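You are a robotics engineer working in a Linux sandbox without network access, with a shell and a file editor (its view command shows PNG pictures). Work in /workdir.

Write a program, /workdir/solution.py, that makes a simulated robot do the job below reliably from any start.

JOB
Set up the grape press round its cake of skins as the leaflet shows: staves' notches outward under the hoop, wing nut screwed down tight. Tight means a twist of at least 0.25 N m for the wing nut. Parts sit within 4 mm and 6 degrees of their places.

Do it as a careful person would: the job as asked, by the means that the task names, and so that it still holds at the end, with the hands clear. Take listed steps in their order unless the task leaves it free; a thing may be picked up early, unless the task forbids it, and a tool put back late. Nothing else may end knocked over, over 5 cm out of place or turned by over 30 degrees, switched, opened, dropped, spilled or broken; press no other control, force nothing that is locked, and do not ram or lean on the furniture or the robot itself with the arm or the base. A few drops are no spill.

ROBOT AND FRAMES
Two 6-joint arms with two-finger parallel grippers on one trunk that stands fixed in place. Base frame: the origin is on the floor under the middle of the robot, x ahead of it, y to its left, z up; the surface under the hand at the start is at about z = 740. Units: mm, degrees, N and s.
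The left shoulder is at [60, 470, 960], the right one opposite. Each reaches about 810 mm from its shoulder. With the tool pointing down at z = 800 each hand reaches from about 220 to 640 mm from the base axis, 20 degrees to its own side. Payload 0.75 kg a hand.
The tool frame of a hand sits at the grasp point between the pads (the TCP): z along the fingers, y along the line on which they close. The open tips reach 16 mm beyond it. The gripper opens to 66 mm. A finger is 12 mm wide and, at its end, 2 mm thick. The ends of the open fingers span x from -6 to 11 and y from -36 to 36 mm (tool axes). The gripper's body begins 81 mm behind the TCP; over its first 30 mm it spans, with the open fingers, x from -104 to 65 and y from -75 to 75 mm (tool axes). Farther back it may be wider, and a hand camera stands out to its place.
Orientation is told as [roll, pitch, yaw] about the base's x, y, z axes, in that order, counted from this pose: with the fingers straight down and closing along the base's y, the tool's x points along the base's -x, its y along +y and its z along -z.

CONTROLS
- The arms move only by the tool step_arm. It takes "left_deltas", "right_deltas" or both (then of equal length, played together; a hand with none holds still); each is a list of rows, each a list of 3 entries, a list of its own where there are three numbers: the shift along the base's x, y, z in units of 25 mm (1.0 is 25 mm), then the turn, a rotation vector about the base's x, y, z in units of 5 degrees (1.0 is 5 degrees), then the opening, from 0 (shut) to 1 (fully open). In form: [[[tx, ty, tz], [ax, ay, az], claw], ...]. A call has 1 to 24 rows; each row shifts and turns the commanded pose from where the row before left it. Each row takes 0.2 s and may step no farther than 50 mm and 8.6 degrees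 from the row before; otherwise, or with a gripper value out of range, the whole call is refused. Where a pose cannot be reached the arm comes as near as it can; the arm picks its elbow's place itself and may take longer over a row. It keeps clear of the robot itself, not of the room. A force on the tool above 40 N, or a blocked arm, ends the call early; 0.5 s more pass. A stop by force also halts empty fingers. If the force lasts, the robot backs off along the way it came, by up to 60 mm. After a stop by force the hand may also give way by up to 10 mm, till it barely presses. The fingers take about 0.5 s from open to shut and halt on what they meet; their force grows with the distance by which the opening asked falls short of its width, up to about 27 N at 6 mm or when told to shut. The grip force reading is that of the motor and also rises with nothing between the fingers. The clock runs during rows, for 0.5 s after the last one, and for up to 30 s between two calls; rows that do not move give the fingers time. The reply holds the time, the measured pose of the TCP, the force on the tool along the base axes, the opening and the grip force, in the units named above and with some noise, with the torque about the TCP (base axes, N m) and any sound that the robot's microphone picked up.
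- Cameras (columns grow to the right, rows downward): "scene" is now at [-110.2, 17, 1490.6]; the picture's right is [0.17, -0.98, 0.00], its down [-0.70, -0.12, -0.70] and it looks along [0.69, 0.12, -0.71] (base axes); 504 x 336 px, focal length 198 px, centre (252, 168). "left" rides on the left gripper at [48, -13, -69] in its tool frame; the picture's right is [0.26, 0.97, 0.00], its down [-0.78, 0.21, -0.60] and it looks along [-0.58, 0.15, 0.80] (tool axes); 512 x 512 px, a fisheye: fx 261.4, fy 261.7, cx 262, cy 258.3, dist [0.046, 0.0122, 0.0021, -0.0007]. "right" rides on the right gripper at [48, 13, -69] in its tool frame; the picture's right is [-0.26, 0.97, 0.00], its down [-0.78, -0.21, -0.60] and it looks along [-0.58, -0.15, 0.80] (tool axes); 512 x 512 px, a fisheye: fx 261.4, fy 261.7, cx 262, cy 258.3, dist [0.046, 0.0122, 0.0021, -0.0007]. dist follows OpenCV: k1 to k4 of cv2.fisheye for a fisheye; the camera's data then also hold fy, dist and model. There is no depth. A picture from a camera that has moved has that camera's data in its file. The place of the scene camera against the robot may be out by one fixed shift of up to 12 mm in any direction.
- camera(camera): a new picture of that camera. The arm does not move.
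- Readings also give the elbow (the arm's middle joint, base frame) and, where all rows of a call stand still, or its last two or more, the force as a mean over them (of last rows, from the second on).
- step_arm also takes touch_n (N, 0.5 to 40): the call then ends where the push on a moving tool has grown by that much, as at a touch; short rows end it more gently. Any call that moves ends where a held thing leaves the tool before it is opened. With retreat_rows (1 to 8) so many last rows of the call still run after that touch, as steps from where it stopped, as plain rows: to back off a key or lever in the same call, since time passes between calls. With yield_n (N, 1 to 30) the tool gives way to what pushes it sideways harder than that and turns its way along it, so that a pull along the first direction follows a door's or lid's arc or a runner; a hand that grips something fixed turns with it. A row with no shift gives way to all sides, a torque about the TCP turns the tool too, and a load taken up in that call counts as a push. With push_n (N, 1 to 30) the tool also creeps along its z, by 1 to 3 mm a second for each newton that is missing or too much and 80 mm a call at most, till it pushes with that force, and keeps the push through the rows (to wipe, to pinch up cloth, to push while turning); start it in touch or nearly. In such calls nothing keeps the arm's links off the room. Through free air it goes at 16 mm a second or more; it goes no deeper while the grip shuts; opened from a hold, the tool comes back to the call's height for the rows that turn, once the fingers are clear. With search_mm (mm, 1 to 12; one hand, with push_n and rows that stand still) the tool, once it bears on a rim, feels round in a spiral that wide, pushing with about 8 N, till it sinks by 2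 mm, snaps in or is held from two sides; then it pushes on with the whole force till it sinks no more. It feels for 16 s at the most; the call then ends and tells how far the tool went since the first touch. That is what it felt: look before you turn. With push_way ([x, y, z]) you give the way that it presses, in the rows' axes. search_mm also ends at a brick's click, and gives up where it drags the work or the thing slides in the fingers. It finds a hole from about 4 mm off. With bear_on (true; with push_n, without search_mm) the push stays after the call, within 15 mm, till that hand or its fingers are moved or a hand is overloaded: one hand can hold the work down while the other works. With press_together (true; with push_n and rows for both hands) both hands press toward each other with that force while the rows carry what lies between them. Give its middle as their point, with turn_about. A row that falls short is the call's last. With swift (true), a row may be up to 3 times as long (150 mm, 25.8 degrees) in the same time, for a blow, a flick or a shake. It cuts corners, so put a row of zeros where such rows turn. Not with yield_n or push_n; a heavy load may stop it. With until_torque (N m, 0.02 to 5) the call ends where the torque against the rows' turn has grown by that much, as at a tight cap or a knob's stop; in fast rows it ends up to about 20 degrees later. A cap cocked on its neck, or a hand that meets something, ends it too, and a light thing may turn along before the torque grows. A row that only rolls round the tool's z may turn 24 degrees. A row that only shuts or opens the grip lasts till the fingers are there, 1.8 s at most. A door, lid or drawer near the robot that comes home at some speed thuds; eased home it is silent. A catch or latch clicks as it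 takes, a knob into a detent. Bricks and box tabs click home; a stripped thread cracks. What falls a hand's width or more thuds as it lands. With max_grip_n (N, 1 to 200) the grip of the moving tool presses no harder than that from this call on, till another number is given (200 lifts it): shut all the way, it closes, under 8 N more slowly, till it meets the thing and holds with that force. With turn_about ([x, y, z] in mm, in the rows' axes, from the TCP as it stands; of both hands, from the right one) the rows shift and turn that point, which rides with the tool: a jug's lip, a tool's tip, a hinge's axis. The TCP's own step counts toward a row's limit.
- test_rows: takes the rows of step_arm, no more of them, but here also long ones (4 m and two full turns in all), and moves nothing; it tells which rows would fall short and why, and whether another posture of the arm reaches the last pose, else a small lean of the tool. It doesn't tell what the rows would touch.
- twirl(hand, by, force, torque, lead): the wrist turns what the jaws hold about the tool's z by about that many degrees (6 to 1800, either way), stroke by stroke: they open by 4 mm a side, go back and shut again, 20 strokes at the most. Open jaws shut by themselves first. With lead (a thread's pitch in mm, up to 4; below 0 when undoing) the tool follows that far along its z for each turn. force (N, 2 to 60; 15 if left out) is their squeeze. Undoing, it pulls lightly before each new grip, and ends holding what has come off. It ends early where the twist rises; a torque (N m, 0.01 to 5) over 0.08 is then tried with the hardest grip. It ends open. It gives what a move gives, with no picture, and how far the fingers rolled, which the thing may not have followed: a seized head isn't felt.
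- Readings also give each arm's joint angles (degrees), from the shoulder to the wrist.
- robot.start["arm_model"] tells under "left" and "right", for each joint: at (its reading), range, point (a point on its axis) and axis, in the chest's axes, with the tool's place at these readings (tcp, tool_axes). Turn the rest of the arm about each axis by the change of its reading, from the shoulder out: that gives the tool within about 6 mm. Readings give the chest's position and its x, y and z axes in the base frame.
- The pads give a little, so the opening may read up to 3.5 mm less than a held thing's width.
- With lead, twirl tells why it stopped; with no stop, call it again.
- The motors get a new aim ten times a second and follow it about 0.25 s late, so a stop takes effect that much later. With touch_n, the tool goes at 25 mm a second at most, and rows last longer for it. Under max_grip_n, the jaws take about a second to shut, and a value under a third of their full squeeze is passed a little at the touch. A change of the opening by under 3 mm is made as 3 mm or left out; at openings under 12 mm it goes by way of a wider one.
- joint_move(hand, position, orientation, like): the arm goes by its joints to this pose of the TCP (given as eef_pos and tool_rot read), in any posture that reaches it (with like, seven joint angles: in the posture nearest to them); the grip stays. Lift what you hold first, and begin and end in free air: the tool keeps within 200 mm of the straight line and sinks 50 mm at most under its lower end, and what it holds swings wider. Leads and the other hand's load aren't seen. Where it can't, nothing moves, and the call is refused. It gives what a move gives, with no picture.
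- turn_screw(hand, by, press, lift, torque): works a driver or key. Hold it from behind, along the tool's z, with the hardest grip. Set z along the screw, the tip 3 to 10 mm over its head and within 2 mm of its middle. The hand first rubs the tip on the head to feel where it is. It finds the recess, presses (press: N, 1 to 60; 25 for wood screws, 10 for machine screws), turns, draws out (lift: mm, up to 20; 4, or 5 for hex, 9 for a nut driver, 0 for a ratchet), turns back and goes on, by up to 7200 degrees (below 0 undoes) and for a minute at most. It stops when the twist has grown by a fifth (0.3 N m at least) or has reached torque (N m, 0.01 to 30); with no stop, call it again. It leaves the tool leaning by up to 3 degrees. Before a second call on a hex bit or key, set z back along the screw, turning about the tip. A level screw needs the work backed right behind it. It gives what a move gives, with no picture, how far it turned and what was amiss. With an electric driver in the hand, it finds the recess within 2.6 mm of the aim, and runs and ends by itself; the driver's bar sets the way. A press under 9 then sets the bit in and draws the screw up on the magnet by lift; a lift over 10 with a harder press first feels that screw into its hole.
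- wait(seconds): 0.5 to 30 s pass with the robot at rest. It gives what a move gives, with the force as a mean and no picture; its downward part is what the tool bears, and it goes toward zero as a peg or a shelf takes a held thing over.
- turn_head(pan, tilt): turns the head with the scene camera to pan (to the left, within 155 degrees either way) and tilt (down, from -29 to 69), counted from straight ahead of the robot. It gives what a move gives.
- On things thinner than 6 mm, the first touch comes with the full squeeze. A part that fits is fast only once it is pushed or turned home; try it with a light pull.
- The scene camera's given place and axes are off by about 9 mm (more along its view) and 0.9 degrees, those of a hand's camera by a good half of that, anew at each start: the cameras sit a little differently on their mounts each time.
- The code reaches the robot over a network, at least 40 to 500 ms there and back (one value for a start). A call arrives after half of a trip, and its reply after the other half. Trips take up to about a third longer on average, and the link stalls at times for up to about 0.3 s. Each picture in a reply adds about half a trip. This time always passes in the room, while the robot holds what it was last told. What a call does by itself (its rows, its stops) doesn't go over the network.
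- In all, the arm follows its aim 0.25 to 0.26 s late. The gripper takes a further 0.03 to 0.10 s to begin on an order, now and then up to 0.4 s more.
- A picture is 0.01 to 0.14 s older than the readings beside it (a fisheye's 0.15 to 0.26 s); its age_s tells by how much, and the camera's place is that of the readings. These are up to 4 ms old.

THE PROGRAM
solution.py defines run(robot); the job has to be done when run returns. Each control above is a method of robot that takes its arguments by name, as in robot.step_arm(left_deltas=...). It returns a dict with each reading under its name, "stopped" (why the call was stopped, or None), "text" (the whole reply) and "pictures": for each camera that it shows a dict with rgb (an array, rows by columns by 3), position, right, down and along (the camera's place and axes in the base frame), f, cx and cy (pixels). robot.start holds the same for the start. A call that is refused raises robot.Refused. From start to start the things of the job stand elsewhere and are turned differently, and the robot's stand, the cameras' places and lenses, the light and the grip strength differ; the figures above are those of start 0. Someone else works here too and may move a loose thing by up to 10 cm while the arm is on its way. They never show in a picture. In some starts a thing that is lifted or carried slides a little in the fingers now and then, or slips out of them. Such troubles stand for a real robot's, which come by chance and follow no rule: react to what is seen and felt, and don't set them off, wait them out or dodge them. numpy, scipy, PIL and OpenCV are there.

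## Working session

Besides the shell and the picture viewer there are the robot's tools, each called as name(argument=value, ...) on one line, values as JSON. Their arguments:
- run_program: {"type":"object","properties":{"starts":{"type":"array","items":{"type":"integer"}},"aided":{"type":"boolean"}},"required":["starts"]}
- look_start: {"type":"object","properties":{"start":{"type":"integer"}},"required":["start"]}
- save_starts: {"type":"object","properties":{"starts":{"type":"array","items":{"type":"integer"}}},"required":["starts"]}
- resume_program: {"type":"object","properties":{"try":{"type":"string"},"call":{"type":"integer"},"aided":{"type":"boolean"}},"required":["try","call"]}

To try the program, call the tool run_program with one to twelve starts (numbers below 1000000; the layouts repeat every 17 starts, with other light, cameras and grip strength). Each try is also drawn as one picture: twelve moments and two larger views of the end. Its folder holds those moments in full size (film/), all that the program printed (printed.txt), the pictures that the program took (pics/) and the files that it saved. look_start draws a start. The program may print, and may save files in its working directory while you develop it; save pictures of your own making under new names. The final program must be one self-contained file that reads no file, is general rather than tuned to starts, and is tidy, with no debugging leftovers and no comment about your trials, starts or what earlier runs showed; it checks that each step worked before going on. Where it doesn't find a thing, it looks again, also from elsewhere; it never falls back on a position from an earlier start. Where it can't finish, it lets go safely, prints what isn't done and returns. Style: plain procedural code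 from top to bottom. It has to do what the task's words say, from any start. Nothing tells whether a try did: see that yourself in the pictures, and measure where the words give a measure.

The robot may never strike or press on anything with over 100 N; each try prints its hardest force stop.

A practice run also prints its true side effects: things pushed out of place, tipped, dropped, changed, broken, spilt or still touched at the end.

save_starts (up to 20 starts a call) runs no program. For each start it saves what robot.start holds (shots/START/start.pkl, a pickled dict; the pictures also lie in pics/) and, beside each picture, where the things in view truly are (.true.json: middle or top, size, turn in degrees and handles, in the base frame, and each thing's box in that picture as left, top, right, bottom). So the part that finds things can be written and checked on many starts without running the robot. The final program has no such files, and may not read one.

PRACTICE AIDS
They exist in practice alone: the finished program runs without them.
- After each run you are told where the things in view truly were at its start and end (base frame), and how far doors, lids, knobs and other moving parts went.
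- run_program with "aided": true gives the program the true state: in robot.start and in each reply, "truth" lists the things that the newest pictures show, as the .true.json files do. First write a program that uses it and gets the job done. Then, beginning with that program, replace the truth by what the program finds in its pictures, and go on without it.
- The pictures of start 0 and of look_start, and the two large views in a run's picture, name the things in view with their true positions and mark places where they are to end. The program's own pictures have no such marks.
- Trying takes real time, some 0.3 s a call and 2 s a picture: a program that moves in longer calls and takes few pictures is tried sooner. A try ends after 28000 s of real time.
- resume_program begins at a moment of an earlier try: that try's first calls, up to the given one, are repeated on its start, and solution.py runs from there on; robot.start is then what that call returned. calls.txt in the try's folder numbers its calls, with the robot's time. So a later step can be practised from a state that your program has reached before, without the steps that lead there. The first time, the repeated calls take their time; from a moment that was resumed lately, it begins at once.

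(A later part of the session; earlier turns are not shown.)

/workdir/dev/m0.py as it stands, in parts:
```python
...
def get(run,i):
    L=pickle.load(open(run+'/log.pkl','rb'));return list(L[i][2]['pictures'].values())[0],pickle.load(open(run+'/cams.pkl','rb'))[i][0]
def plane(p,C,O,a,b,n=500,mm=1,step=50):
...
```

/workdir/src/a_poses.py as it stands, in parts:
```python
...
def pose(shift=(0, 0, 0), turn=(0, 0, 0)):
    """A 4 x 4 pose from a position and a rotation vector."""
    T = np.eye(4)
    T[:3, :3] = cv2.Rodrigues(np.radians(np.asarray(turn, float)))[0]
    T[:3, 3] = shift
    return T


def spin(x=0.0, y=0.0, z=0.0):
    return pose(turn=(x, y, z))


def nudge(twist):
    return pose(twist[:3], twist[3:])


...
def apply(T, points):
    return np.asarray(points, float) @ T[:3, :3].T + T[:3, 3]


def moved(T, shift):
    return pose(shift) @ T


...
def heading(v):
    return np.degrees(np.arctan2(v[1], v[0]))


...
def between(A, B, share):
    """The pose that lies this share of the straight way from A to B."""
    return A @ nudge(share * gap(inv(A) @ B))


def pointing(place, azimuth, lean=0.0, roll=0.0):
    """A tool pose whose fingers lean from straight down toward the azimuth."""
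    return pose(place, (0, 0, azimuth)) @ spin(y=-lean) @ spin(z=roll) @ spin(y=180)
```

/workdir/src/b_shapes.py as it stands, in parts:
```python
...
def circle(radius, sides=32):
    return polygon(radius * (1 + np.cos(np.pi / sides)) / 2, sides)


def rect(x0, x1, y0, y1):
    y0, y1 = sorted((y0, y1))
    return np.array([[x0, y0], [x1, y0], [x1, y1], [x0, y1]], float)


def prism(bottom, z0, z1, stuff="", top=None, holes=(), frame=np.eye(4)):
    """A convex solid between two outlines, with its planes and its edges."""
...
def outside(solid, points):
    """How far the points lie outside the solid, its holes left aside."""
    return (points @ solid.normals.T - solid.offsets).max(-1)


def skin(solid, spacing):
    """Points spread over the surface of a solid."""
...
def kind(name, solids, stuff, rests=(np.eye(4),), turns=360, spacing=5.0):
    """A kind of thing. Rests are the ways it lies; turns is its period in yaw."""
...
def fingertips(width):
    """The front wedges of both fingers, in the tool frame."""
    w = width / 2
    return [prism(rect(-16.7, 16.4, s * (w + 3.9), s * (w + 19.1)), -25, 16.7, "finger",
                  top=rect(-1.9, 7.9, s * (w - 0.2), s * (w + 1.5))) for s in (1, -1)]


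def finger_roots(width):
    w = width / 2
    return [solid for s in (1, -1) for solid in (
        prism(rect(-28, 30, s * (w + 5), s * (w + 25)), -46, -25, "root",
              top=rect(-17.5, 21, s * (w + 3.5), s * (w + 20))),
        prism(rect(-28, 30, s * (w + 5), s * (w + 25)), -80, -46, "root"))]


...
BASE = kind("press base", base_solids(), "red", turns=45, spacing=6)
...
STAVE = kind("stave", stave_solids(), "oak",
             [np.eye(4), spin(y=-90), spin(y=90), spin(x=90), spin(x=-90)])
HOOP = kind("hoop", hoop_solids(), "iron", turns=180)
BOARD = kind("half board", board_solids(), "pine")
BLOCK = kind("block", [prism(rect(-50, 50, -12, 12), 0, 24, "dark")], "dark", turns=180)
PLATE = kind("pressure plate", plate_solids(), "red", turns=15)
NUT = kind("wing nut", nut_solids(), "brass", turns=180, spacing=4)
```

View /workdir/tmp/a.png

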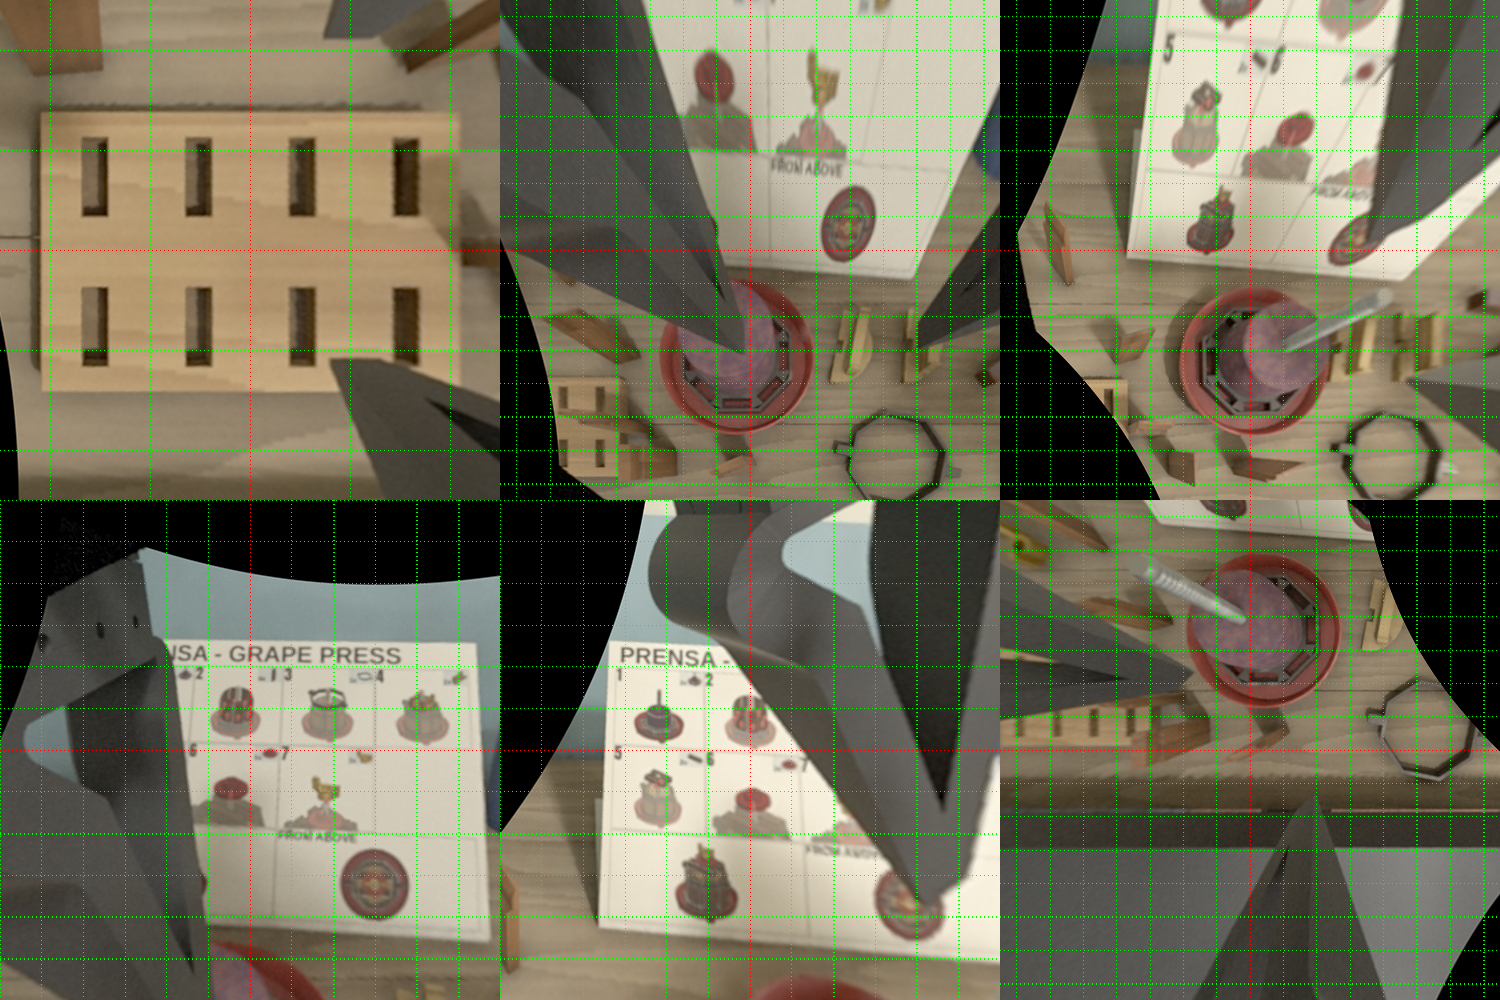

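```bash
cd /workdir && cat >> src/b_shapes.py <<'E'
RACK_SLOTS = [pose((x, y, 5), (0, 0, 0)) for x in (-78, -26, 26, 78) for y in (-37.5, 37.5)]
RACK = kind("rack", [prism(rect(-105, 105, -70, 70), 0, 18, "rack", holes=[
    prism(rect(-6.5, 6.5, -19.5, 19.5), 0, 13, frame=slot) for slot in RACK_SLOTS])],
    "rack", turns=180, spacing=9)
LEAFLET = kind("leaflet", [prism(rect(0, 4, -212, 212), 0, 300, "paper", frame=spin(y=20))],
               "paper", spacing=10)
MUG = kind("mug", [prism(circle(50), 0, 150, "blue")], "blue", turns=15, spacing=10)
PLATFORM = prism(rect(-200, 162, -700, 700), 700, 835)
STOCK = [(BASE, 1), (LEAFLET, 1), (RACK, 1), (MUG, 1), (HOOP, 1), (PLATE, 1), (NUT, 1),
         (BOARD, 2), (BLOCK, 2), (STAVE, 8)]
E
cat > src/c_filter.py <<'E'


# ------------------------------------------------------------------ arm geometry

UPPER_ARM, FOREARM, HAND = np.array([59.6, 0, 300]), 300.0, 199.7
REACH = 597.0
JOINT_LOW = np.array([-120, -100, 15, -110, 10, -168])
JOINT_HIGH = np.array([120, 68, 160, 110, 119, 168])


def joint_frames(arm, q):
    """The frames of the six joints and of the tool at these joint angles."""
    steps = [((0, 0, 0), 2), ((0, 0, 0), 1), (UPPER_ARM, 1), ((0, 0, FOREARM), 2),
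             ((0, 0, 0), 1), ((0, 0, 0), 2)]
    frames = [pose(arm.shoulder)]
    for (shift, axis), angle in zip(steps, q * arm.signs):
        frames.append(frames[-1] @ pose(shift, angle * np.eye(3)[axis]))
    return frames[1:] + [frames[-1] @ pose((0, 0, HAND))]


def tool_at(arm, q):
    return joint_frames(arm, q)[-1]


def wrist_of(arm, T):
    return T[..., :3, 3] - HAND * T[..., :3, 2] - arm.shoulder


def joints_for(arm, T):
    """The joint angles, elbow up, for one tool pose or an array of them."""
    x, y, z = np.moveaxis(wrist_of(arm, T), -1, 0)
    upper, crook = norm(UPPER_ARM), np.arctan2(UPPER_ARM[0], UPPER_ARM[2])
    cosine = (x * x + y * y + z * z - upper ** 2 - FOREARM ** 2) / (2 * upper * FOREARM)
    bend = np.arccos(np.clip(cosine, -1, 1))
    swivel = np.arctan2(y, x)
    lift = np.arctan2(np.hypot(x, y), z) - crook - np.arctan2(
        FOREARM * np.sin(bend), upper + FOREARM * np.cos(bend))
    c, s = np.cos(swivel), np.sin(swivel)
    C, S = np.cos(lift + bend + crook), np.sin(lift + bend + crook)
    forearm = np.stack([np.stack(row, -1) for row in (
        (c * C, s * C, -S), (-s, c, 0 * c), (c * S, s * S, C))], -2)
    M = forearm @ T[..., :3, :3]
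    return arm.signs * np.degrees(np.stack([
        swivel, lift, bend + crook, np.arctan2(M[..., 1, 2], M[..., 0, 2]),
        np.arccos(np.clip(M[..., 2, 2], -1, 1)), np.arctan2(M[..., 2, 1], -M[..., 2, 0])], -1))


def reachable(arm, T, reach=REACH):
    q = joints_for(arm, T) - arm.offsets
    within = ((q > JOINT_LOW) & (q < JOINT_HIGH)).all(-1)
    return within & (norm(wrist_of(arm, T), axis=-1) < reach)


# ------------------------------------------------------------------ what is where

OFFSET_SPREAD = np.array([2.0, 2.0, 3.0, 3.5, 3.5, 3.0])
PLAY_SPREAD = np.array([0.15, 0.25, 0.3, 0.4, 0.4, 0.4])
MOUNT_SPREAD = np.array([3.5, 3.5, 5.0, 0.35, 0.35, 0.35])


def new_unknowns(spread):
    """Adds six unknowns to the filter and gives their place in it."""
    n = len(world.cov)
    world.cov = np.pad(world.cov, (0, 6))
    world.cov[n:, n:] = np.diag(np.square(spread))
    return slice(n, n + 6)


def new_thing(sort, frame, parent=None, spread=np.zeros(6)):
    return SimpleNamespace(kind=sort, frame=frame, parent=parent, at=new_unknowns(spread),
                           seated=False, misses=0, sightings=0)


def is_arm(thing):
    return hasattr(thing, "shoulder")


def true_joints(arm):
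    return arm.read + arm.offsets + arm.play


def where(thing):
    """The pose of an arm's tool, a camera or a part in the base frame."""
    if is_arm(thing):
        return tool_at(thing, true_joints(thing))
    return thing.frame if thing.parent is None else where(thing.parent) @ thing.frame


def middle_of(thing):
    return apply(where(thing), thing.kind.middle)


def adjoint(T):
    """Carries a small shift and turn from the frame T to the outer frame."""
    A = np.zeros((6, 6))
    A[:3, :3] = A[3:, 3:] = T[:3, :3]
    A[:3, 3:] = np.radians(np.cross(T[:3, 3], T[:3, :3].T).T)
    return A


def sway(thing):
    """How each unknown of the filter moves the thing, in the base frame."""
    G = np.zeros((6, len(world.cov)))
    if is_arm(thing):
        frames = joint_frames(thing, true_joints(thing))
        axes = [adjoint(F)[:, 3 + axis] for F, axis in zip(frames, (2, 1, 1, 2, 1, 2))]
        G[:, thing.at] = G[:, thing.play_at] = np.transpose(axes) * thing.signs
        return G
    G[:, thing.at] = adjoint(where(thing))
    return G if thing.parent is None else G + sway(thing.parent)


def sway_in_view(thing, camera):
    return adjoint(inv(where(thing))) @ (sway(thing) - sway(camera))


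def upright_spread(sort, T, spread):
    """A covariance in the thing's frame from spreads along the base's axes."""
    A = adjoint(inv(T) @ pose(apply(T, sort.middle)))
    return A @ np.diag(np.square(spread)) @ A.T


def loosen(thing, spread):
    world.cov[thing.at, thing.at] += upright_spread(thing.kind, where(thing), spread)


def put(thing, T, parent, spread):
    """Forgets where the thing was: it is now at about T and goes with the parent."""
    thing.parent, thing.misses = parent, 0
    thing.frame = T if parent is None else inv(where(parent)) @ T
    world.cov[thing.at] = world.cov[:, thing.at] = 0
    loosen(thing, spread)


def absorb(thing, camera, fit):
    """Updates the filter with the fit of a thing to a picture."""
    G = sway_in_view(thing, camera)
    PG = world.cov @ G.T
    gain = PG @ inv(np.eye(6) + fit.weight @ G @ PG)
    change = gain @ fit.weight @ fit.twist + gain @ fit.pull
    world.cov -= gain @ fit.weight @ PG.T
    world.cov = (world.cov + world.cov.T) / 2
    for arm in world.arms:
        arm.offsets = arm.offsets + change[arm.at]
        arm.play = arm.play + change[arm.play_at]
    for each in world.things + [arm.camera for arm in world.arms]:
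        each.frame = each.frame @ nudge(change[each.at])


def fade_play(arm):
    """The part of the joints' errors that goes with the posture fades as the arm moves."""
    keep = 0.97 * np.exp(-norm(arm.read - arm.read_at_picture) / 50)
    arm.read_at_picture = arm.read
    arm.play = keep * arm.play
    world.cov[arm.play_at] *= keep
    world.cov[:, arm.play_at] *= keep
    world.cov[arm.play_at, arm.play_at] += (1 - keep ** 2) * np.diag(PLAY_SPREAD ** 2)
E
cat > src/d_vision.py <<'E'


# ------------------------------------------------------------------ pictures

# Red against green, green against blue and brightness, as logarithms and
# counted from the table's colour: the mean and the spread for each stuff.
TINTS = {
    "oak": ((0.26, 0.2, -0.4), (0.09, 0.16, 0.6)), "dark": ((0.22, 0.0, -0.5), (0.1, 0.2, 0.5)),
    "pine": ((0.03, 0.24, 0.1), (0.05, 0.1, 0.6)), "brass": ((0.03, 0.8, 0), (0.1, 0.3, 0.8)),
    "red": ((0.7, -0.2, -0.4), (0.3, 0.15, 0.7)), "cake": ((0.25, -0.42, -0.5), (0.15, 0.15, 0.6)),
    "iron": ((-0.05, -0.15, -0.9), (0.12, 0.15, 0.45)),
    "steel": ((-0.15, -0.25, 0.2), (0.1, 0.12, 0.8)),
    "rack": ((0.1, 0.17, 0.2), (0.05, 0.08, 0.5)),
    "finger": ((-0.15, -0.25, -0.9), (0.12, 0.15, 0.7)),
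    "paper": ((-0.12, -0.17, 0.8), (0.06, 0.08, 0.3)),
    "blue": ((-0.65, -0.75, -0.3), (0.25, 0.25, 0.7))}


def pixel(pic, points):
    """Where points of the camera's frame fall in the fisheye picture."""
    r = np.hypot(points[..., 0], points[..., 1]) + 1e-9
    angle = np.arctan2(r, points[..., 2])
    scale = angle * np.polyval(pic.bend, np.minimum(angle, 1.6) ** 2) / r
    return pic.centre + pic.focal * scale[..., None] * points[..., :2]


def sight(pic, uv):
    """The unit rays through these pixels."""
    xy = (uv - pic.centre) / pic.focal
    angle = bent = norm(xy, axis=-1, keepdims=True) + 1e-9
    for _ in range(6):
        angle = bent / np.polyval(pic.bend, angle ** 2)
    return np.concatenate([xy * np.sin(angle) / bent, np.cos(angle)], -1)


def in_picture(pic, uv):
    return ((uv > 3) & (uv < pic.size - 4)).all(-1) & (norm(uv - pic.centre, axis=-1) < 292)


def sample(image, uv):
    flat = uv.astype("f4").reshape(len(uv), -1, 2)
    values = cv2.remap(image, flat[..., 0], flat[..., 1], cv2.INTER_LINEAR,
                       borderMode=cv2.BORDER_REPLICATE)
    return values.reshape(uv.shape[:-1] + image.shape[2:])


def table_colour(pic, tint):
    grid = np.mgrid[250:650:6, -500:500:6, TABLE:TABLE + 1].reshape(3, -1).T
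    uv = pixel(pic, apply(inv(where(pic.camera)), grid))
    colours = sample(tint, uv[in_picture(pic, uv)])
    colours = colours[colours[:, 2] > np.median(colours[:, 2]) - 0.4]
    near = np.abs(colours[:, :2] - np.median(colours[:, :2], 0)).max(1) < 0.07
    return np.median(colours[near], 0)


def take_picture(arm):
    shot = world.robot.camera(camera=arm.side)["pictures"][arm.side]
    rgb = shot["rgb"].astype("f4")
    fade_play(arm)
    pic = SimpleNamespace(
        arm=arm, camera=arm.camera, size=np.array(rgb.shape[1::-1]), maps={},
        centre=np.array([shot["cx"], shot["cy"]]), focal=np.array([shot["f"], shot["fy"]]),
        bend=np.r_[shot["dist"][::-1], 1], smooth=cv2.GaussianBlur(rgb, (0, 0), 0.6),
        hand=fingertips(arm.width + 1) + finger_roots(arm.width))
    logs = np.log(cv2.GaussianBlur(rgb, (0, 0), 0.8) + 3)
    tint = np.dstack([logs[..., 0] - logs[..., 1], logs[..., 1] - logs[..., 2], logs.mean(2)])
    if arm.white is None:
        arm.white = table_colour(pic, tint)
    pic.tint = tint - arm.white
    return pic


def likeness(pic, stuff, blur=0):
    """For each pixel, from 0 to 1, how much its colour is that of the stuff."""
    if (stuff, blur) not in pic.maps:
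        if blur:
            pic.maps[stuff, blur] = cv2.GaussianBlur(likeness(pic, stuff), (0, 0), blur)
        else:
            mean, spread = np.float32(TINTS[stuff])
            off = np.square((pic.tint - mean) / spread) @ np.full(3, 1 / 3, "f4")
            pic.maps[stuff, blur] = 1 / (1 + off * off * off)
    return pic.maps[stuff, blur]


# ------------------------------------------------------------------ fitting shapes

def crossing(solid, origin, rays):
    """Where rays enter and leave a convex solid, and the faces that they cross."""
    slope = rays @ solid.normals.T
    t = (solid.offsets - solid.normals @ origin) / np.where(np.abs(slope) < 1e-9, 1e-9, slope)
    enter, leave = np.where(slope < 0, t, -1e9), np.where(slope >= 0, t, 1e9)
    i, j, row = enter.argmax(1), leave.argmin(1), np.arange(len(rays))
    return enter[row, i], leave[row, j], solid.normals[i], -solid.normals[j]


def cast(scene, rays):
    """What the rays meet first among (solids, pose): depth, normal, stuff, index."""
    depth, normal = np.full(len(rays), 1e9), np.zeros((len(rays), 3))
    stuff, owner = np.full(len(rays), "", "U6"), np.full(len(rays), -1)
    for index, (solids, T) in enumerate(scene):
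        origin, local = -T[:3, 3] @ T[:3, :3], rays @ T[:3, :3]
        for solid in solids:
            way = solid.middle - origin
            limit = way @ way - solid.radius ** 2
            hit = np.flatnonzero(local @ way > (np.sqrt(limit) if limit > 0 else -1e9))
            if not len(hit):
                continue
            t, end, face, _ = crossing(solid, origin, local[hit])
            met = (t < end) & (t > 0)
            hit, t, end, face = hit[met], t[met], end[met], face[met]
            for hole in solid.holes:
                enter, leave, _, wall = crossing(hole, origin, local[hit])
                through = (enter <= t + 1e-3) & (leave > t)
                t[through], face[through] = leave[through], wall[through]
            first = t < np.minimum(end, depth[hit]) - 1e-3
            hit = hit[first]
            depth[hit], normal[hit] = t[first], face[first] @ T[:3, :3].T
            stuff[hit], owner[hit] = solid.stuff, index
    return depth, normal, stuff, owner


def outline(pic, solids, T, others, spacing):
    """Points on the visible edges of a shape, with the stuff on their two sides."""
    edges = np.vstack([solid.edges for solid in solids])
    eye = -T[:3, 3] @ T[:3, :3]
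    facing = ((eye - edges[:, :1]) * edges[:, 2:]).sum(2)
    sharp = (edges[:, 2] * edges[:, 3]).sum(1) < 0.9
    used = sharp | (facing.prod(1) < 0)
    edges, sharp = edges[used], sharp[used]
    ends = pixel(pic, apply(T, edges[:, :2]))
    run = np.r_[0, np.cumsum(np.minimum(norm(ends[:, 1] - ends[:, 0], axis=1), 500))]
    marks = np.arange(spacing / 2, run[-1], spacing)
    which = np.searchsorted(run, marks) - 1
    along = edges[which, 1] - edges[which, 0]
    points = edges[which, 0] + ((marks - run[which]) / np.diff(run)[which])[:, None] * along
    uv = pixel(pic, apply(T, points))
    across = (pixel(pic, apply(T, points + 1e-3 * along)) - uv)[:, ::-1] * [-1, 1]
    across /= norm(across, axis=1)[:, None] + 1e-12
    rays = sight(pic, np.vstack([uv - 0.3 * across, uv + 0.3 * across]))
    depth, normal, stuff, owner = [a.reshape((2, len(uv)) + a.shape[1:])
                                   for a in cast([(solids, T)] + others, rays)]
    step = ((normal[0] * normal[1]).sum(1) < 0.9) | (stuff[0] != stuff[1])
    step |= np.abs(depth[0] - depth[1]) > 6
    front = np.abs(depth.min(0) - norm(points - eye, axis=1)) < np.where(sharp[which], 2.5, 12)
    front &= np.where(depth[0] < depth[1], owner[0], owner[1]) == 0
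    seen = step & front & in_picture(pic, uv)
    points, uv = points[seen], uv[seen]
    shifts = np.stack([pixel(pic, apply(T, points + 0.01 * axis)) - uv for axis in np.eye(3)], -1)
    flow = 100 * np.concatenate([shifts, np.radians(np.cross(points[:, None], shifts))], -1)
    return SimpleNamespace(points=points, uv=uv, across=across[seen], flow=flow,
                           stuff=stuff[:, seen], own=owner[:, seen] == 0)


def contrast(pic, rim, twists, blur):
    """For each small move of the shape, how well its outline encloses its colours."""
    score = np.zeros(len(twists))
    for stuff in set(rim.stuff[rim.own].tolist()):
        side = (rim.stuff[1] == stuff) * 1.0 - (rim.stuff[0] == stuff)
        border = side != 0
        if border.any():
            uv = rim.uv[border] + np.moveaxis(rim.flow[border] @ twists.T, 2, 0)
            inward = rim.across[border] * side[border, None] * (1.5 + 0.7 * blur)
            image = likeness(pic, stuff, blur)
            gain = (sample(image, uv + inward) - sample(image, uv - inward)).sum(1)
            score += gain * (0.4 if stuff in ("iron", "steel") else 1)
    return score


def edge_peaks(pic, rim, reach):
    """The picture's edges across each outline point: offsets and credibilities."""
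    s = np.arange(-reach - 1, reach + 1.01, 0.5)
    line = rim.uv[:, None] + s[:, None] * rim.across[:, None]
    aside = 1.2 * rim.across[:, None, ::-1] * [1, -1]
    colour = sum(sample(pic.smooth, line + k * aside) for k in (-1, 0, 1)) / 3
    change, level = colour[:, 4:] - colour[:, :-4], (colour[:, 4:] + colour[:, :-4]) / 2 + 12
    length = norm(level, axis=2)
    plain = (change * level).sum(2) / length
    size = np.sqrt(np.maximum(9 * np.square(change).sum(2) - 8 * plain ** 2, 0))
    before, here, after = size[:, :-2], size[:, 1:-1], size[:, 2:]
    peak = (here > before) & (here >= after)
    offset = s[3:-3] + peak * 0.25 * (before - after) / np.minimum(before - 2 * here + after, -1e-9)
    credit = peak * np.clip((here / length[:, 1:-1] - 0.03) / 0.15, 0, 1)
    for stuff in set(rim.stuff[rim.own].tolist()):
        for side, sign in ((0, -1), (1, 1)):
            mine = (rim.stuff[side] == stuff) & rim.own[side]
            if mine.any():
                spot, inward = line[mine, 3:-3], sign * rim.across[mine, None]
                inner = sample(likeness(pic, stuff), spot + 2 * inward)
                outer = sample(likeness(pic, stuff), spot - 2.5 * inward)
                outer *= (rim.stuff[1 - side, mine] != stuff)[:, None]
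                credit[mine] *= (0.15 + 0.85 * inner) * (1 - 0.7 * outer)
    return offset, credit


def rough_fit(pic, solids, T, cov, others):
    """Samples poses round T and keeps those that enclose the right colours."""
    twist, spread = np.zeros(6), cov
    for _ in range(6):
        rim = outline(pic, solids, T @ nudge(twist), others, 7)
        if len(rim.uv) < 6:
            break
        doubt = np.sqrt(np.einsum("pij,jk,pik->", rim.flow, spread, rim.flow) / len(rim.uv))
        if doubt < 2.5:
            break
        tries = world.dice.standard_normal((600, 6)) @ np.linalg.cholesky(spread).T
        score = contrast(pic, rim, tries, 5 if doubt > 16 else 3 if doubt > 7 else 1.5)
        score -= 0.15 * ((twist + tries) @ inv(cov) * (twist + tries)).sum(1)
        best = tries[np.argsort(-score)[:20]]
        twist, spread = twist + best.mean(0), 1.5 * np.cov(best.T) + 0.03 * spread
    return twist


def fit_shape(pic, solids, T, cov, others, front=-1e9):
    """Fits a shape that is expected at T, in the camera's frame, to the picture's edges."""
    cov = cov + 1e-4 * np.eye(6)
    twist = rough_fit(pic, solids, T, cov, others)
    for blurs in ((3, 2, 1.4), (1.4, 1, 0.7)):
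        rim = outline(pic, solids, T @ nudge(twist), others, 3)
        if len(rim.uv) < 15:
            return None
        offset, credit = edge_peaks(pic, rim, int(2.5 * blurs[0]) + 1)
        credit *= rim.points[:, 2:] > front
        slope, step = (rim.across[:, :, None] * rim.flow).sum(1), np.zeros(6)
        for blur in np.repeat(blurs, 3):
            odds = credit * np.exp(-0.5 * np.square((offset - (slope @ step)[:, None]) / blur))
            total = odds.sum(1) + 1e-9
            trust, error = total / (total + 0.12), (odds * offset).sum(1) / total
            weight = slope.T @ (slope * trust[:, None]) / max(blur, 1) ** 2
            pull = slope.T @ (trust * error) / max(blur, 1) ** 2
            step = solve(weight + inv(cov), pull - solve(cov, twist))
        twist, pull = twist + step, pull - weight @ step
    moved_uv = rim.uv + rim.flow @ step
    fill = np.zeros(rim.own.shape)
    for side, sign in ((0, -1), (1, 1)):
        for stuff in set(rim.stuff[side, rim.own[side]].tolist()):
            inner = sample(likeness(pic, stuff), moved_uv + 1.5 * sign * rim.across)
            fill[side] += inner * (rim.stuff[side] == stuff)
    damping = inv(np.eye(6) + 0.02 * weight)
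    return SimpleNamespace(
        twist=twist, weight=damping @ weight, pull=damping @ pull, count=len(trust),
        edges=trust.mean(), fill=fill[rim.own].mean(), view=T @ nudge(twist),
        merit=(trust - 0.4).sum() + contrast(pic, rim, step[None], 0)[0] / 2)


def occluders(pic, sort, T, leaving=None):
    """The hand and the known things that may overlap a thing at T in the picture."""
    to_camera = inv(where(pic.camera))
    scene = [(pic.hand, inv(pic.camera.frame))]
    way = apply(to_camera @ T, sort.middle)
    for thing in world.things:
        if thing is not leaving:
            view = to_camera @ where(thing)
            other = apply(view, thing.kind.middle)
            span = sort.radius / norm(way) + thing.kind.radius / norm(other)
            if norm(way / norm(way) - other / norm(other)) < 1.2 * span:
                scene.append((thing.kind.solids, view))
    return scene


def fit_thing(pic, thing, variant=np.eye(4)):
    T = where(thing)
    G = adjoint(inv(variant)) @ sway_in_view(thing, pic.camera)
    return fit_shape(pic, thing.kind.solids, inv(where(pic.camera)) @ T @ variant,
                     G @ world.cov @ G.T, occluders(pic, thing.kind, T, thing))


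def convincing(fit):
    return fit is not None and fit.edges > 0.42 and fit.fill > 0.45


def track(pic, thing):
    """Fits a known thing to the picture and, if it is there, updates the filter."""
    fit = fit_thing(pic, thing)
    if not convincing(fit):
        return False
    absorb(thing, pic.camera, fit)
    thing.misses, thing.sightings = 0, thing.sightings + 1
    return True


def calibrate_mount(pic):
    """Finds how the camera sits on the hand from where it sees the fingertips."""
    tips = SimpleNamespace(frame=np.eye(4), parent=pic.arm, at=new_unknowns(np.zeros(6)))
    G = sway_in_view(tips, pic.camera)
    fits = [fit_shape(pic, fingertips(pic.arm.width), inv(pic.camera.frame),
                      G @ world.cov @ G.T, [], front=-20) for _ in range(3)]
    absorb(tips, pic.camera, max(fits, key=lambda fit: fit.merit))


# ------------------------------------------------------------------ finding things

def unexplained(pic, stuff):
    """The likeness to a stuff, made neutral where the hand and known things are."""
    image = likeness(pic, stuff, 1).copy()
    to_camera = inv(where(pic.camera))
    scene = [(thing.kind.solids, to_camera @ where(thing)) for thing in world.things]
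    mask = np.zeros(image.shape, "u1")
    for solids, T in scene + [(pic.hand, inv(pic.camera.frame))]:
        for solid in solids:
            if solid.stuff == "rack" and stuff == "oak":
                continue
            points = apply(T, np.linspace(solid.edges[:, 0], solid.edges[:, 1], 6).reshape(-1, 3))
            points = points[points[:, 2] > 0]
            if len(points):
                cv2.fillConvexPoly(mask, cv2.convexHull(pixel(pic, points).astype("i4")), 1)
    image[cv2.dilate(mask, np.ones((3, 3))) > 0] = 0.25
    return image


def candidates(pic, sort, rest, floor, area):
    """Places on a level floor where the colours suggest a thing of this kind."""
    cell = max(3.0, sort.radius / 25)
    xs, ys = np.arange(area[0], area[1], cell), np.arange(area[2], area[3], cell)
    body = apply(rest, np.vstack([skin(s, max(7, 2 * cell)) for s in sort.solids
                                  if s.stuff == sort.stuff]))
    middle = apply(rest, sort.middle) * [1, 1, 0]
    body -= middle
    levels = np.quantile(body[:, 2], [0.15, 0.4, 0.65, 0.9])
    layer_of = np.abs(body[:, 2:] - levels).argmin(1)
    image, to_camera = unexplained(pic, sort.stuff), inv(where(pic.camera))
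    layers = []
    for level in levels:
        grid = np.stack(np.meshgrid(xs, ys, [floor + level], indexing="ij"), -1)[:, :, 0]
        uv = pixel(pic, apply(to_camera, grid))
        layers.append(np.where(in_picture(pic, uv), sample(image, uv), 0.1).astype("f4"))
    half = int(sort.radius / cell) + 2
    yaws = np.arange(0, sort.turns, 15)
    scores = np.zeros((len(yaws), len(xs), len(ys)), "f4")
    for score, yaw in zip(scores, yaws):
        cells = np.round(apply(spin(z=yaw), body)[:, :2] / cell).astype(int) + half
        for k, layer in enumerate(layers):
            kernel = np.zeros((2 * half + 1,) * 2, "f4")
            np.add.at(kernel, tuple(cells[layer_of == k].T), 1 / len(body))
            score += cv2.filter2D(layer, -1, kernel, borderType=cv2.BORDER_CONSTANT)
    best = scores.max(0)
    peaks = np.argwhere((best == cv2.dilate(best, np.ones((9, 9)))) & (best > 0.42))
    return [(best[i, j], pose((xs[i], ys[j], floor), (0, 0, yaws[scores[:, i, j].argmax()]))
             @ moved(rest, -middle)) for i, j in peaks]


def best_turn(pic, sort, T, spread, leaving=None):
    """Tries a thing near T at all yaws, and gives the best fit of all."""
    to_camera, others = inv(where(pic.camera)), occluders(pic, sort, T, leaving)
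    axis = pose(apply(T, sort.middle))
    step = max(30, sort.turns / 8) if sort.turns > 45 else 15
    tries = []
    for yaw in np.arange(0, sort.turns, step):
        turned = axis @ spin(z=yaw) @ inv(axis) @ T
        cov = upright_spread(sort, turned, np.r_[spread[:5], step / 3]) + 1e-4 * np.eye(6)
        rim = outline(pic, sort.solids, to_camera @ turned, others, 5)
        if len(rim.uv) >= 10:
            twists = world.dice.standard_normal((300, 6)) @ np.linalg.cholesky(cov).T
            tries.append((contrast(pic, rim, twists, 1.5).max(), turned, cov))
    tries.sort(key=lambda entry: -entry[0])
    fits = [fit_shape(pic, sort.solids, to_camera @ turned, cov, others)
            for _, turned, cov in tries[:4]]
    return max(filter(None, fits), key=lambda fit: fit.merit, default=None)


def overlaps(sort, T, thing):
    points = apply(inv(where(thing)) @ T, sort.cloud[::5])
    return any((outside(solid, points) < -2).mean() > 0.15 for solid in thing.kind.solids)


def seek(pic, sort, wanted, rests=None, area=(170, 900, -720, 720)):
    """Adds up to so many new things of this kind that the picture shows."""
    ways = [(rest, TABLE) for rest in rests or sort.rests]
    places = sorted((place for rest, floor in ways
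                     for place in candidates(pic, sort, rest, floor, area)), key=lambda p: -p[0])
    camera, spread = where(pic.camera), np.array([5, 5, 2, 0.7, 0.7, 8])
    fits = [best_turn(pic, sort, T, spread) for _, T in places[:2 * wanted + 3]]
    found = []
    for fit in sorted(filter(convincing, fits), key=lambda fit: -fit.merit):
        T = camera @ fit.view
        if len(found) == wanted or any(overlaps(sort, T, thing) for thing in world.things):
            continue
        thing = new_thing(sort, T)
        world.things.append(thing)
        put(thing, resting(sort, T), None, [8, 8, 0.3, 0.2, 0.2, 4])
        if track(pic, thing):
            found.append(thing)
        else:
            world.things.pop()
    return found


def resting(sort, T):
    """The pose nearest to T in which the thing lies squarely on the table."""
    rest = max(sort.rests, key=lambda R: R[2, :3] @ T[2, :3])
    level = spin(z=heading((T @ inv(rest))[:3, 0])) @ rest
    shift = apply(T, sort.middle) - apply(level, sort.middle)
    return moved(level, (shift[0], shift[1], TABLE))
E
cat > src/e_motion.py <<'E'


# ------------------------------------------------------------------ moving

OPEN = 66.0
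FRICTION = np.array([0.1, 0.65, 0.35, 0.15, 0.15, 0.15])


def read_pose(reply, side):
    roll, pitch, yaw = reply[side + "_tool_rot"]
    return pose(reply[side + "_eef_pos"], (0, 0, yaw)) @ spin(y=pitch) @ spin(x=roll) @ spin(y=180)


def take_readings(reply):
    for arm in world.arms:
        arm.read = joints_for(arm, read_pose(reply, arm.side))
        arm.width = reply[arm.side + "_grip_width"]


def new_arm(side, start):
    """An arm at its start. Its lag is how far the joints rest from their command."""
    sign = -1 if side == "left" else 1
    tool, shot = read_pose(start, side), start["pictures"][side]
    lens = np.eye(4)
    lens[:3] = np.transpose([shot["right"], shot["down"], shot["along"], shot["position"]])
    arm = SimpleNamespace(
        side=side, shoulder=np.array([60, -470 * sign, 960.0]),
        signs=np.array([sign, 1, 1, sign, 1, sign]), offsets=np.zeros(6), play=np.zeros(6),
        at=new_unknowns(OFFSET_SPREAD), play_at=new_unknowns(PLAY_SPREAD), way=np.zeros(6),
        command=pointing(tool[:3, 3] + 7 * UP, 0), opening=OPEN, white=None, held=None,
        adrift=False)
    arm.read = arm.read_at_picture = joints_for(arm, tool)
    arm.lag = arm.read - joints_for(arm, arm.command)
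    arm.camera = new_thing(None, nudge(gap(inv(tool) @ lens)), arm, MOUNT_SPREAD)
    return arm


def row_to(arm, command):
    shift = command[:3, 3] - arm.command[:3, 3]
    turn = gap(command @ inv(arm.command))[3:]
    count = int(max(norm(shift) / 48, norm(turn) / 8.4)) + 1
    arm.command = command
    return [[(shift / count / 25).tolist(), (turn / count / 5).tolist(), arm.opening / OPEN]] * count


def send(arm, rows, **options):
    """Plays rows on one arm and tells why they were stopped, if they were."""
    for first in range(0, len(rows), 24):
        reply = world.robot.step_arm(**{arm.side + "_deltas": rows[first:first + 24]}, **options)
        take_readings(reply)
        world.reply = reply
        if reply["stopped"] or arm.side + " hand out of reach" in reply["text"]:
            arm.command, arm.adrift = tool_at(arm, arm.read - arm.lag), True
            arm.way = np.zeros(6)
            return reply["stopped"] or "out of reach"
    return None


def follow(arm, path, free=True, **options):
    """Leads the arm through true joint angles, allowing for its joints' sag and friction."""
    before = last = arm.read
    command, rows = joints_for(arm, arm.command), []
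    for q in path:
        aim = q - arm.offsets - arm.play
        moving = np.abs(aim - last) > 0.06
        arm.way = np.where(moving, np.sign(aim - last), arm.way)
        command = np.where(moving, aim - arm.lag + FRICTION * arm.way, command)
        last = np.where(moving, aim, last)
        rows += row_to(arm, tool_at(arm, command))
    stopped = send(arm, rows + row_to(arm, arm.command), **options)
    if free and not stopped:
        if arm.adrift and norm(arm.read - before) > 3:
            command = arm.read - arm.lag + FRICTION * arm.way
            arm.command, arm.adrift = tool_at(arm, command), False
        trail = arm.read - command
        arm.lag = np.where(np.abs(arm.read - before) > 0.2, trail + FRICTION * arm.way,
                           np.clip(arm.lag, trail - FRICTION, trail + FRICTION))
    return stopped


def straight(arm, A, B, pace):
    """Joint angles along the straight way from A to B, a pace apart."""
    far = max(norm(B[:3, 3] - A[:3, 3]) / pace, norm(gap(inv(A) @ B)[3:]) / min(7, pace / 3))
    return [joints_for(arm, between(A, B, share)) for share in np.linspace(0, 1, int(far) + 2)[1:]]


def glide(arm, goal, pace=12, **options):
    return follow(arm, straight(arm, where(arm), goal, pace), **options)


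def settle(arm, goal, slack=1.0, point=(0, 0, 0), tries=6):
    """Goes to a pose near by, and corrects until the point of the tool is within the slack."""
    for _ in range(tries):
        here = where(arm)
        off = norm(apply(goal, point) - apply(here, point))
        if off < slack and norm(gap(inv(here) @ goal)[3:]) < max(0.7, slack / 2):
            return True
        if glide(arm, goal):
            return False
    return False


def set_opening(arm, opening, **options):
    arm.opening = float(np.clip(opening, 0, OPEN))
    return send(arm, row_to(arm, arm.command) * 3, **options)
E
cat > src/z_run.py <<'E'


def begin(robot):
    world.robot, world.cov, world.things = robot, np.zeros((0, 0)), []
    world.dice = np.random.default_rng(0)
    world.arms = [new_arm(side, robot.start) for side in ("left", "right")]
    take_readings(robot.start)
E
cat > dev/build.py <<'E'
"""python3 dev/build.py [extra.py ...]: joins src/*.py (+ dev extras) into solution.py"""
import glob,sys
def source(extras=()):
    return ''.join(open(f).read() for f in sorted(glob.glob('/workdir/src/*.py'))+list(extras))
if __name__=='__main__':
    head="import os; os.environ['OPENBLAS_NUM_THREADS']='1'\n" if sys.argv[1:] else ''
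    open('/workdir/solution.py','w').write(head+source(sys.argv[1:]))
E
cat > dev/rec.py <<'E'


import pickle,time
np.set_printoptions(precision=1,suppress=True,linewidth=170)
class Recorder:
    def __init__(s,robot): s.r=robot;s.start=robot.start;s.Refused=robot.Refused;s.f=open('log.pkl','wb');s.n=0;s.put('start',{},robot.start)
    def put(s,*e): pickle.dump(e,s.f);s.f.flush()
    def __getattr__(s,name):
        def call(**k):
            r=getattr(s.r,name)(**k);s.n+=1;s.put(name,k,r);s.last=r;return r
        return call
E
cat > dev/t_survey.py <<'E'
VIEWS=[((330,250,1060),-45,10),((250,200,1010),-80,0),((450,280,1030),-65,20),((330,130,1060),-10,15),((300,380,1040),0,15),((330,400,1000),45,5)]
def run(robot):
    begin(Recorder(robot))
    def hop(arm,p,az,lean):
        s=-arm.signs[0];T=pointing(np.array(p)*[1,s,1],az*s,lean);assert reachable(arm,T),p
        a,b=true_joints(arm),joints_for(arm,T)
        r=follow(arm,np.linspace(a,b,int(np.abs(b-a).max()/5)+2)[1:])
        if r:print(r)
    hop(world.arms[1],(280,420,1080),0,0)
    for arm in world.arms:
        for v in VIEWS:
            hop(arm,*v);world.robot.camera(camera=arm.side)
        hop(arm,(280,420,1080),0,0)
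E
python3 dev/build.py dev/rec.py dev/t_survey.py && time python3 -c "import solution"
```

```text
real	0m0.243s
user	0m0.211s
sys	0m0.020s
```

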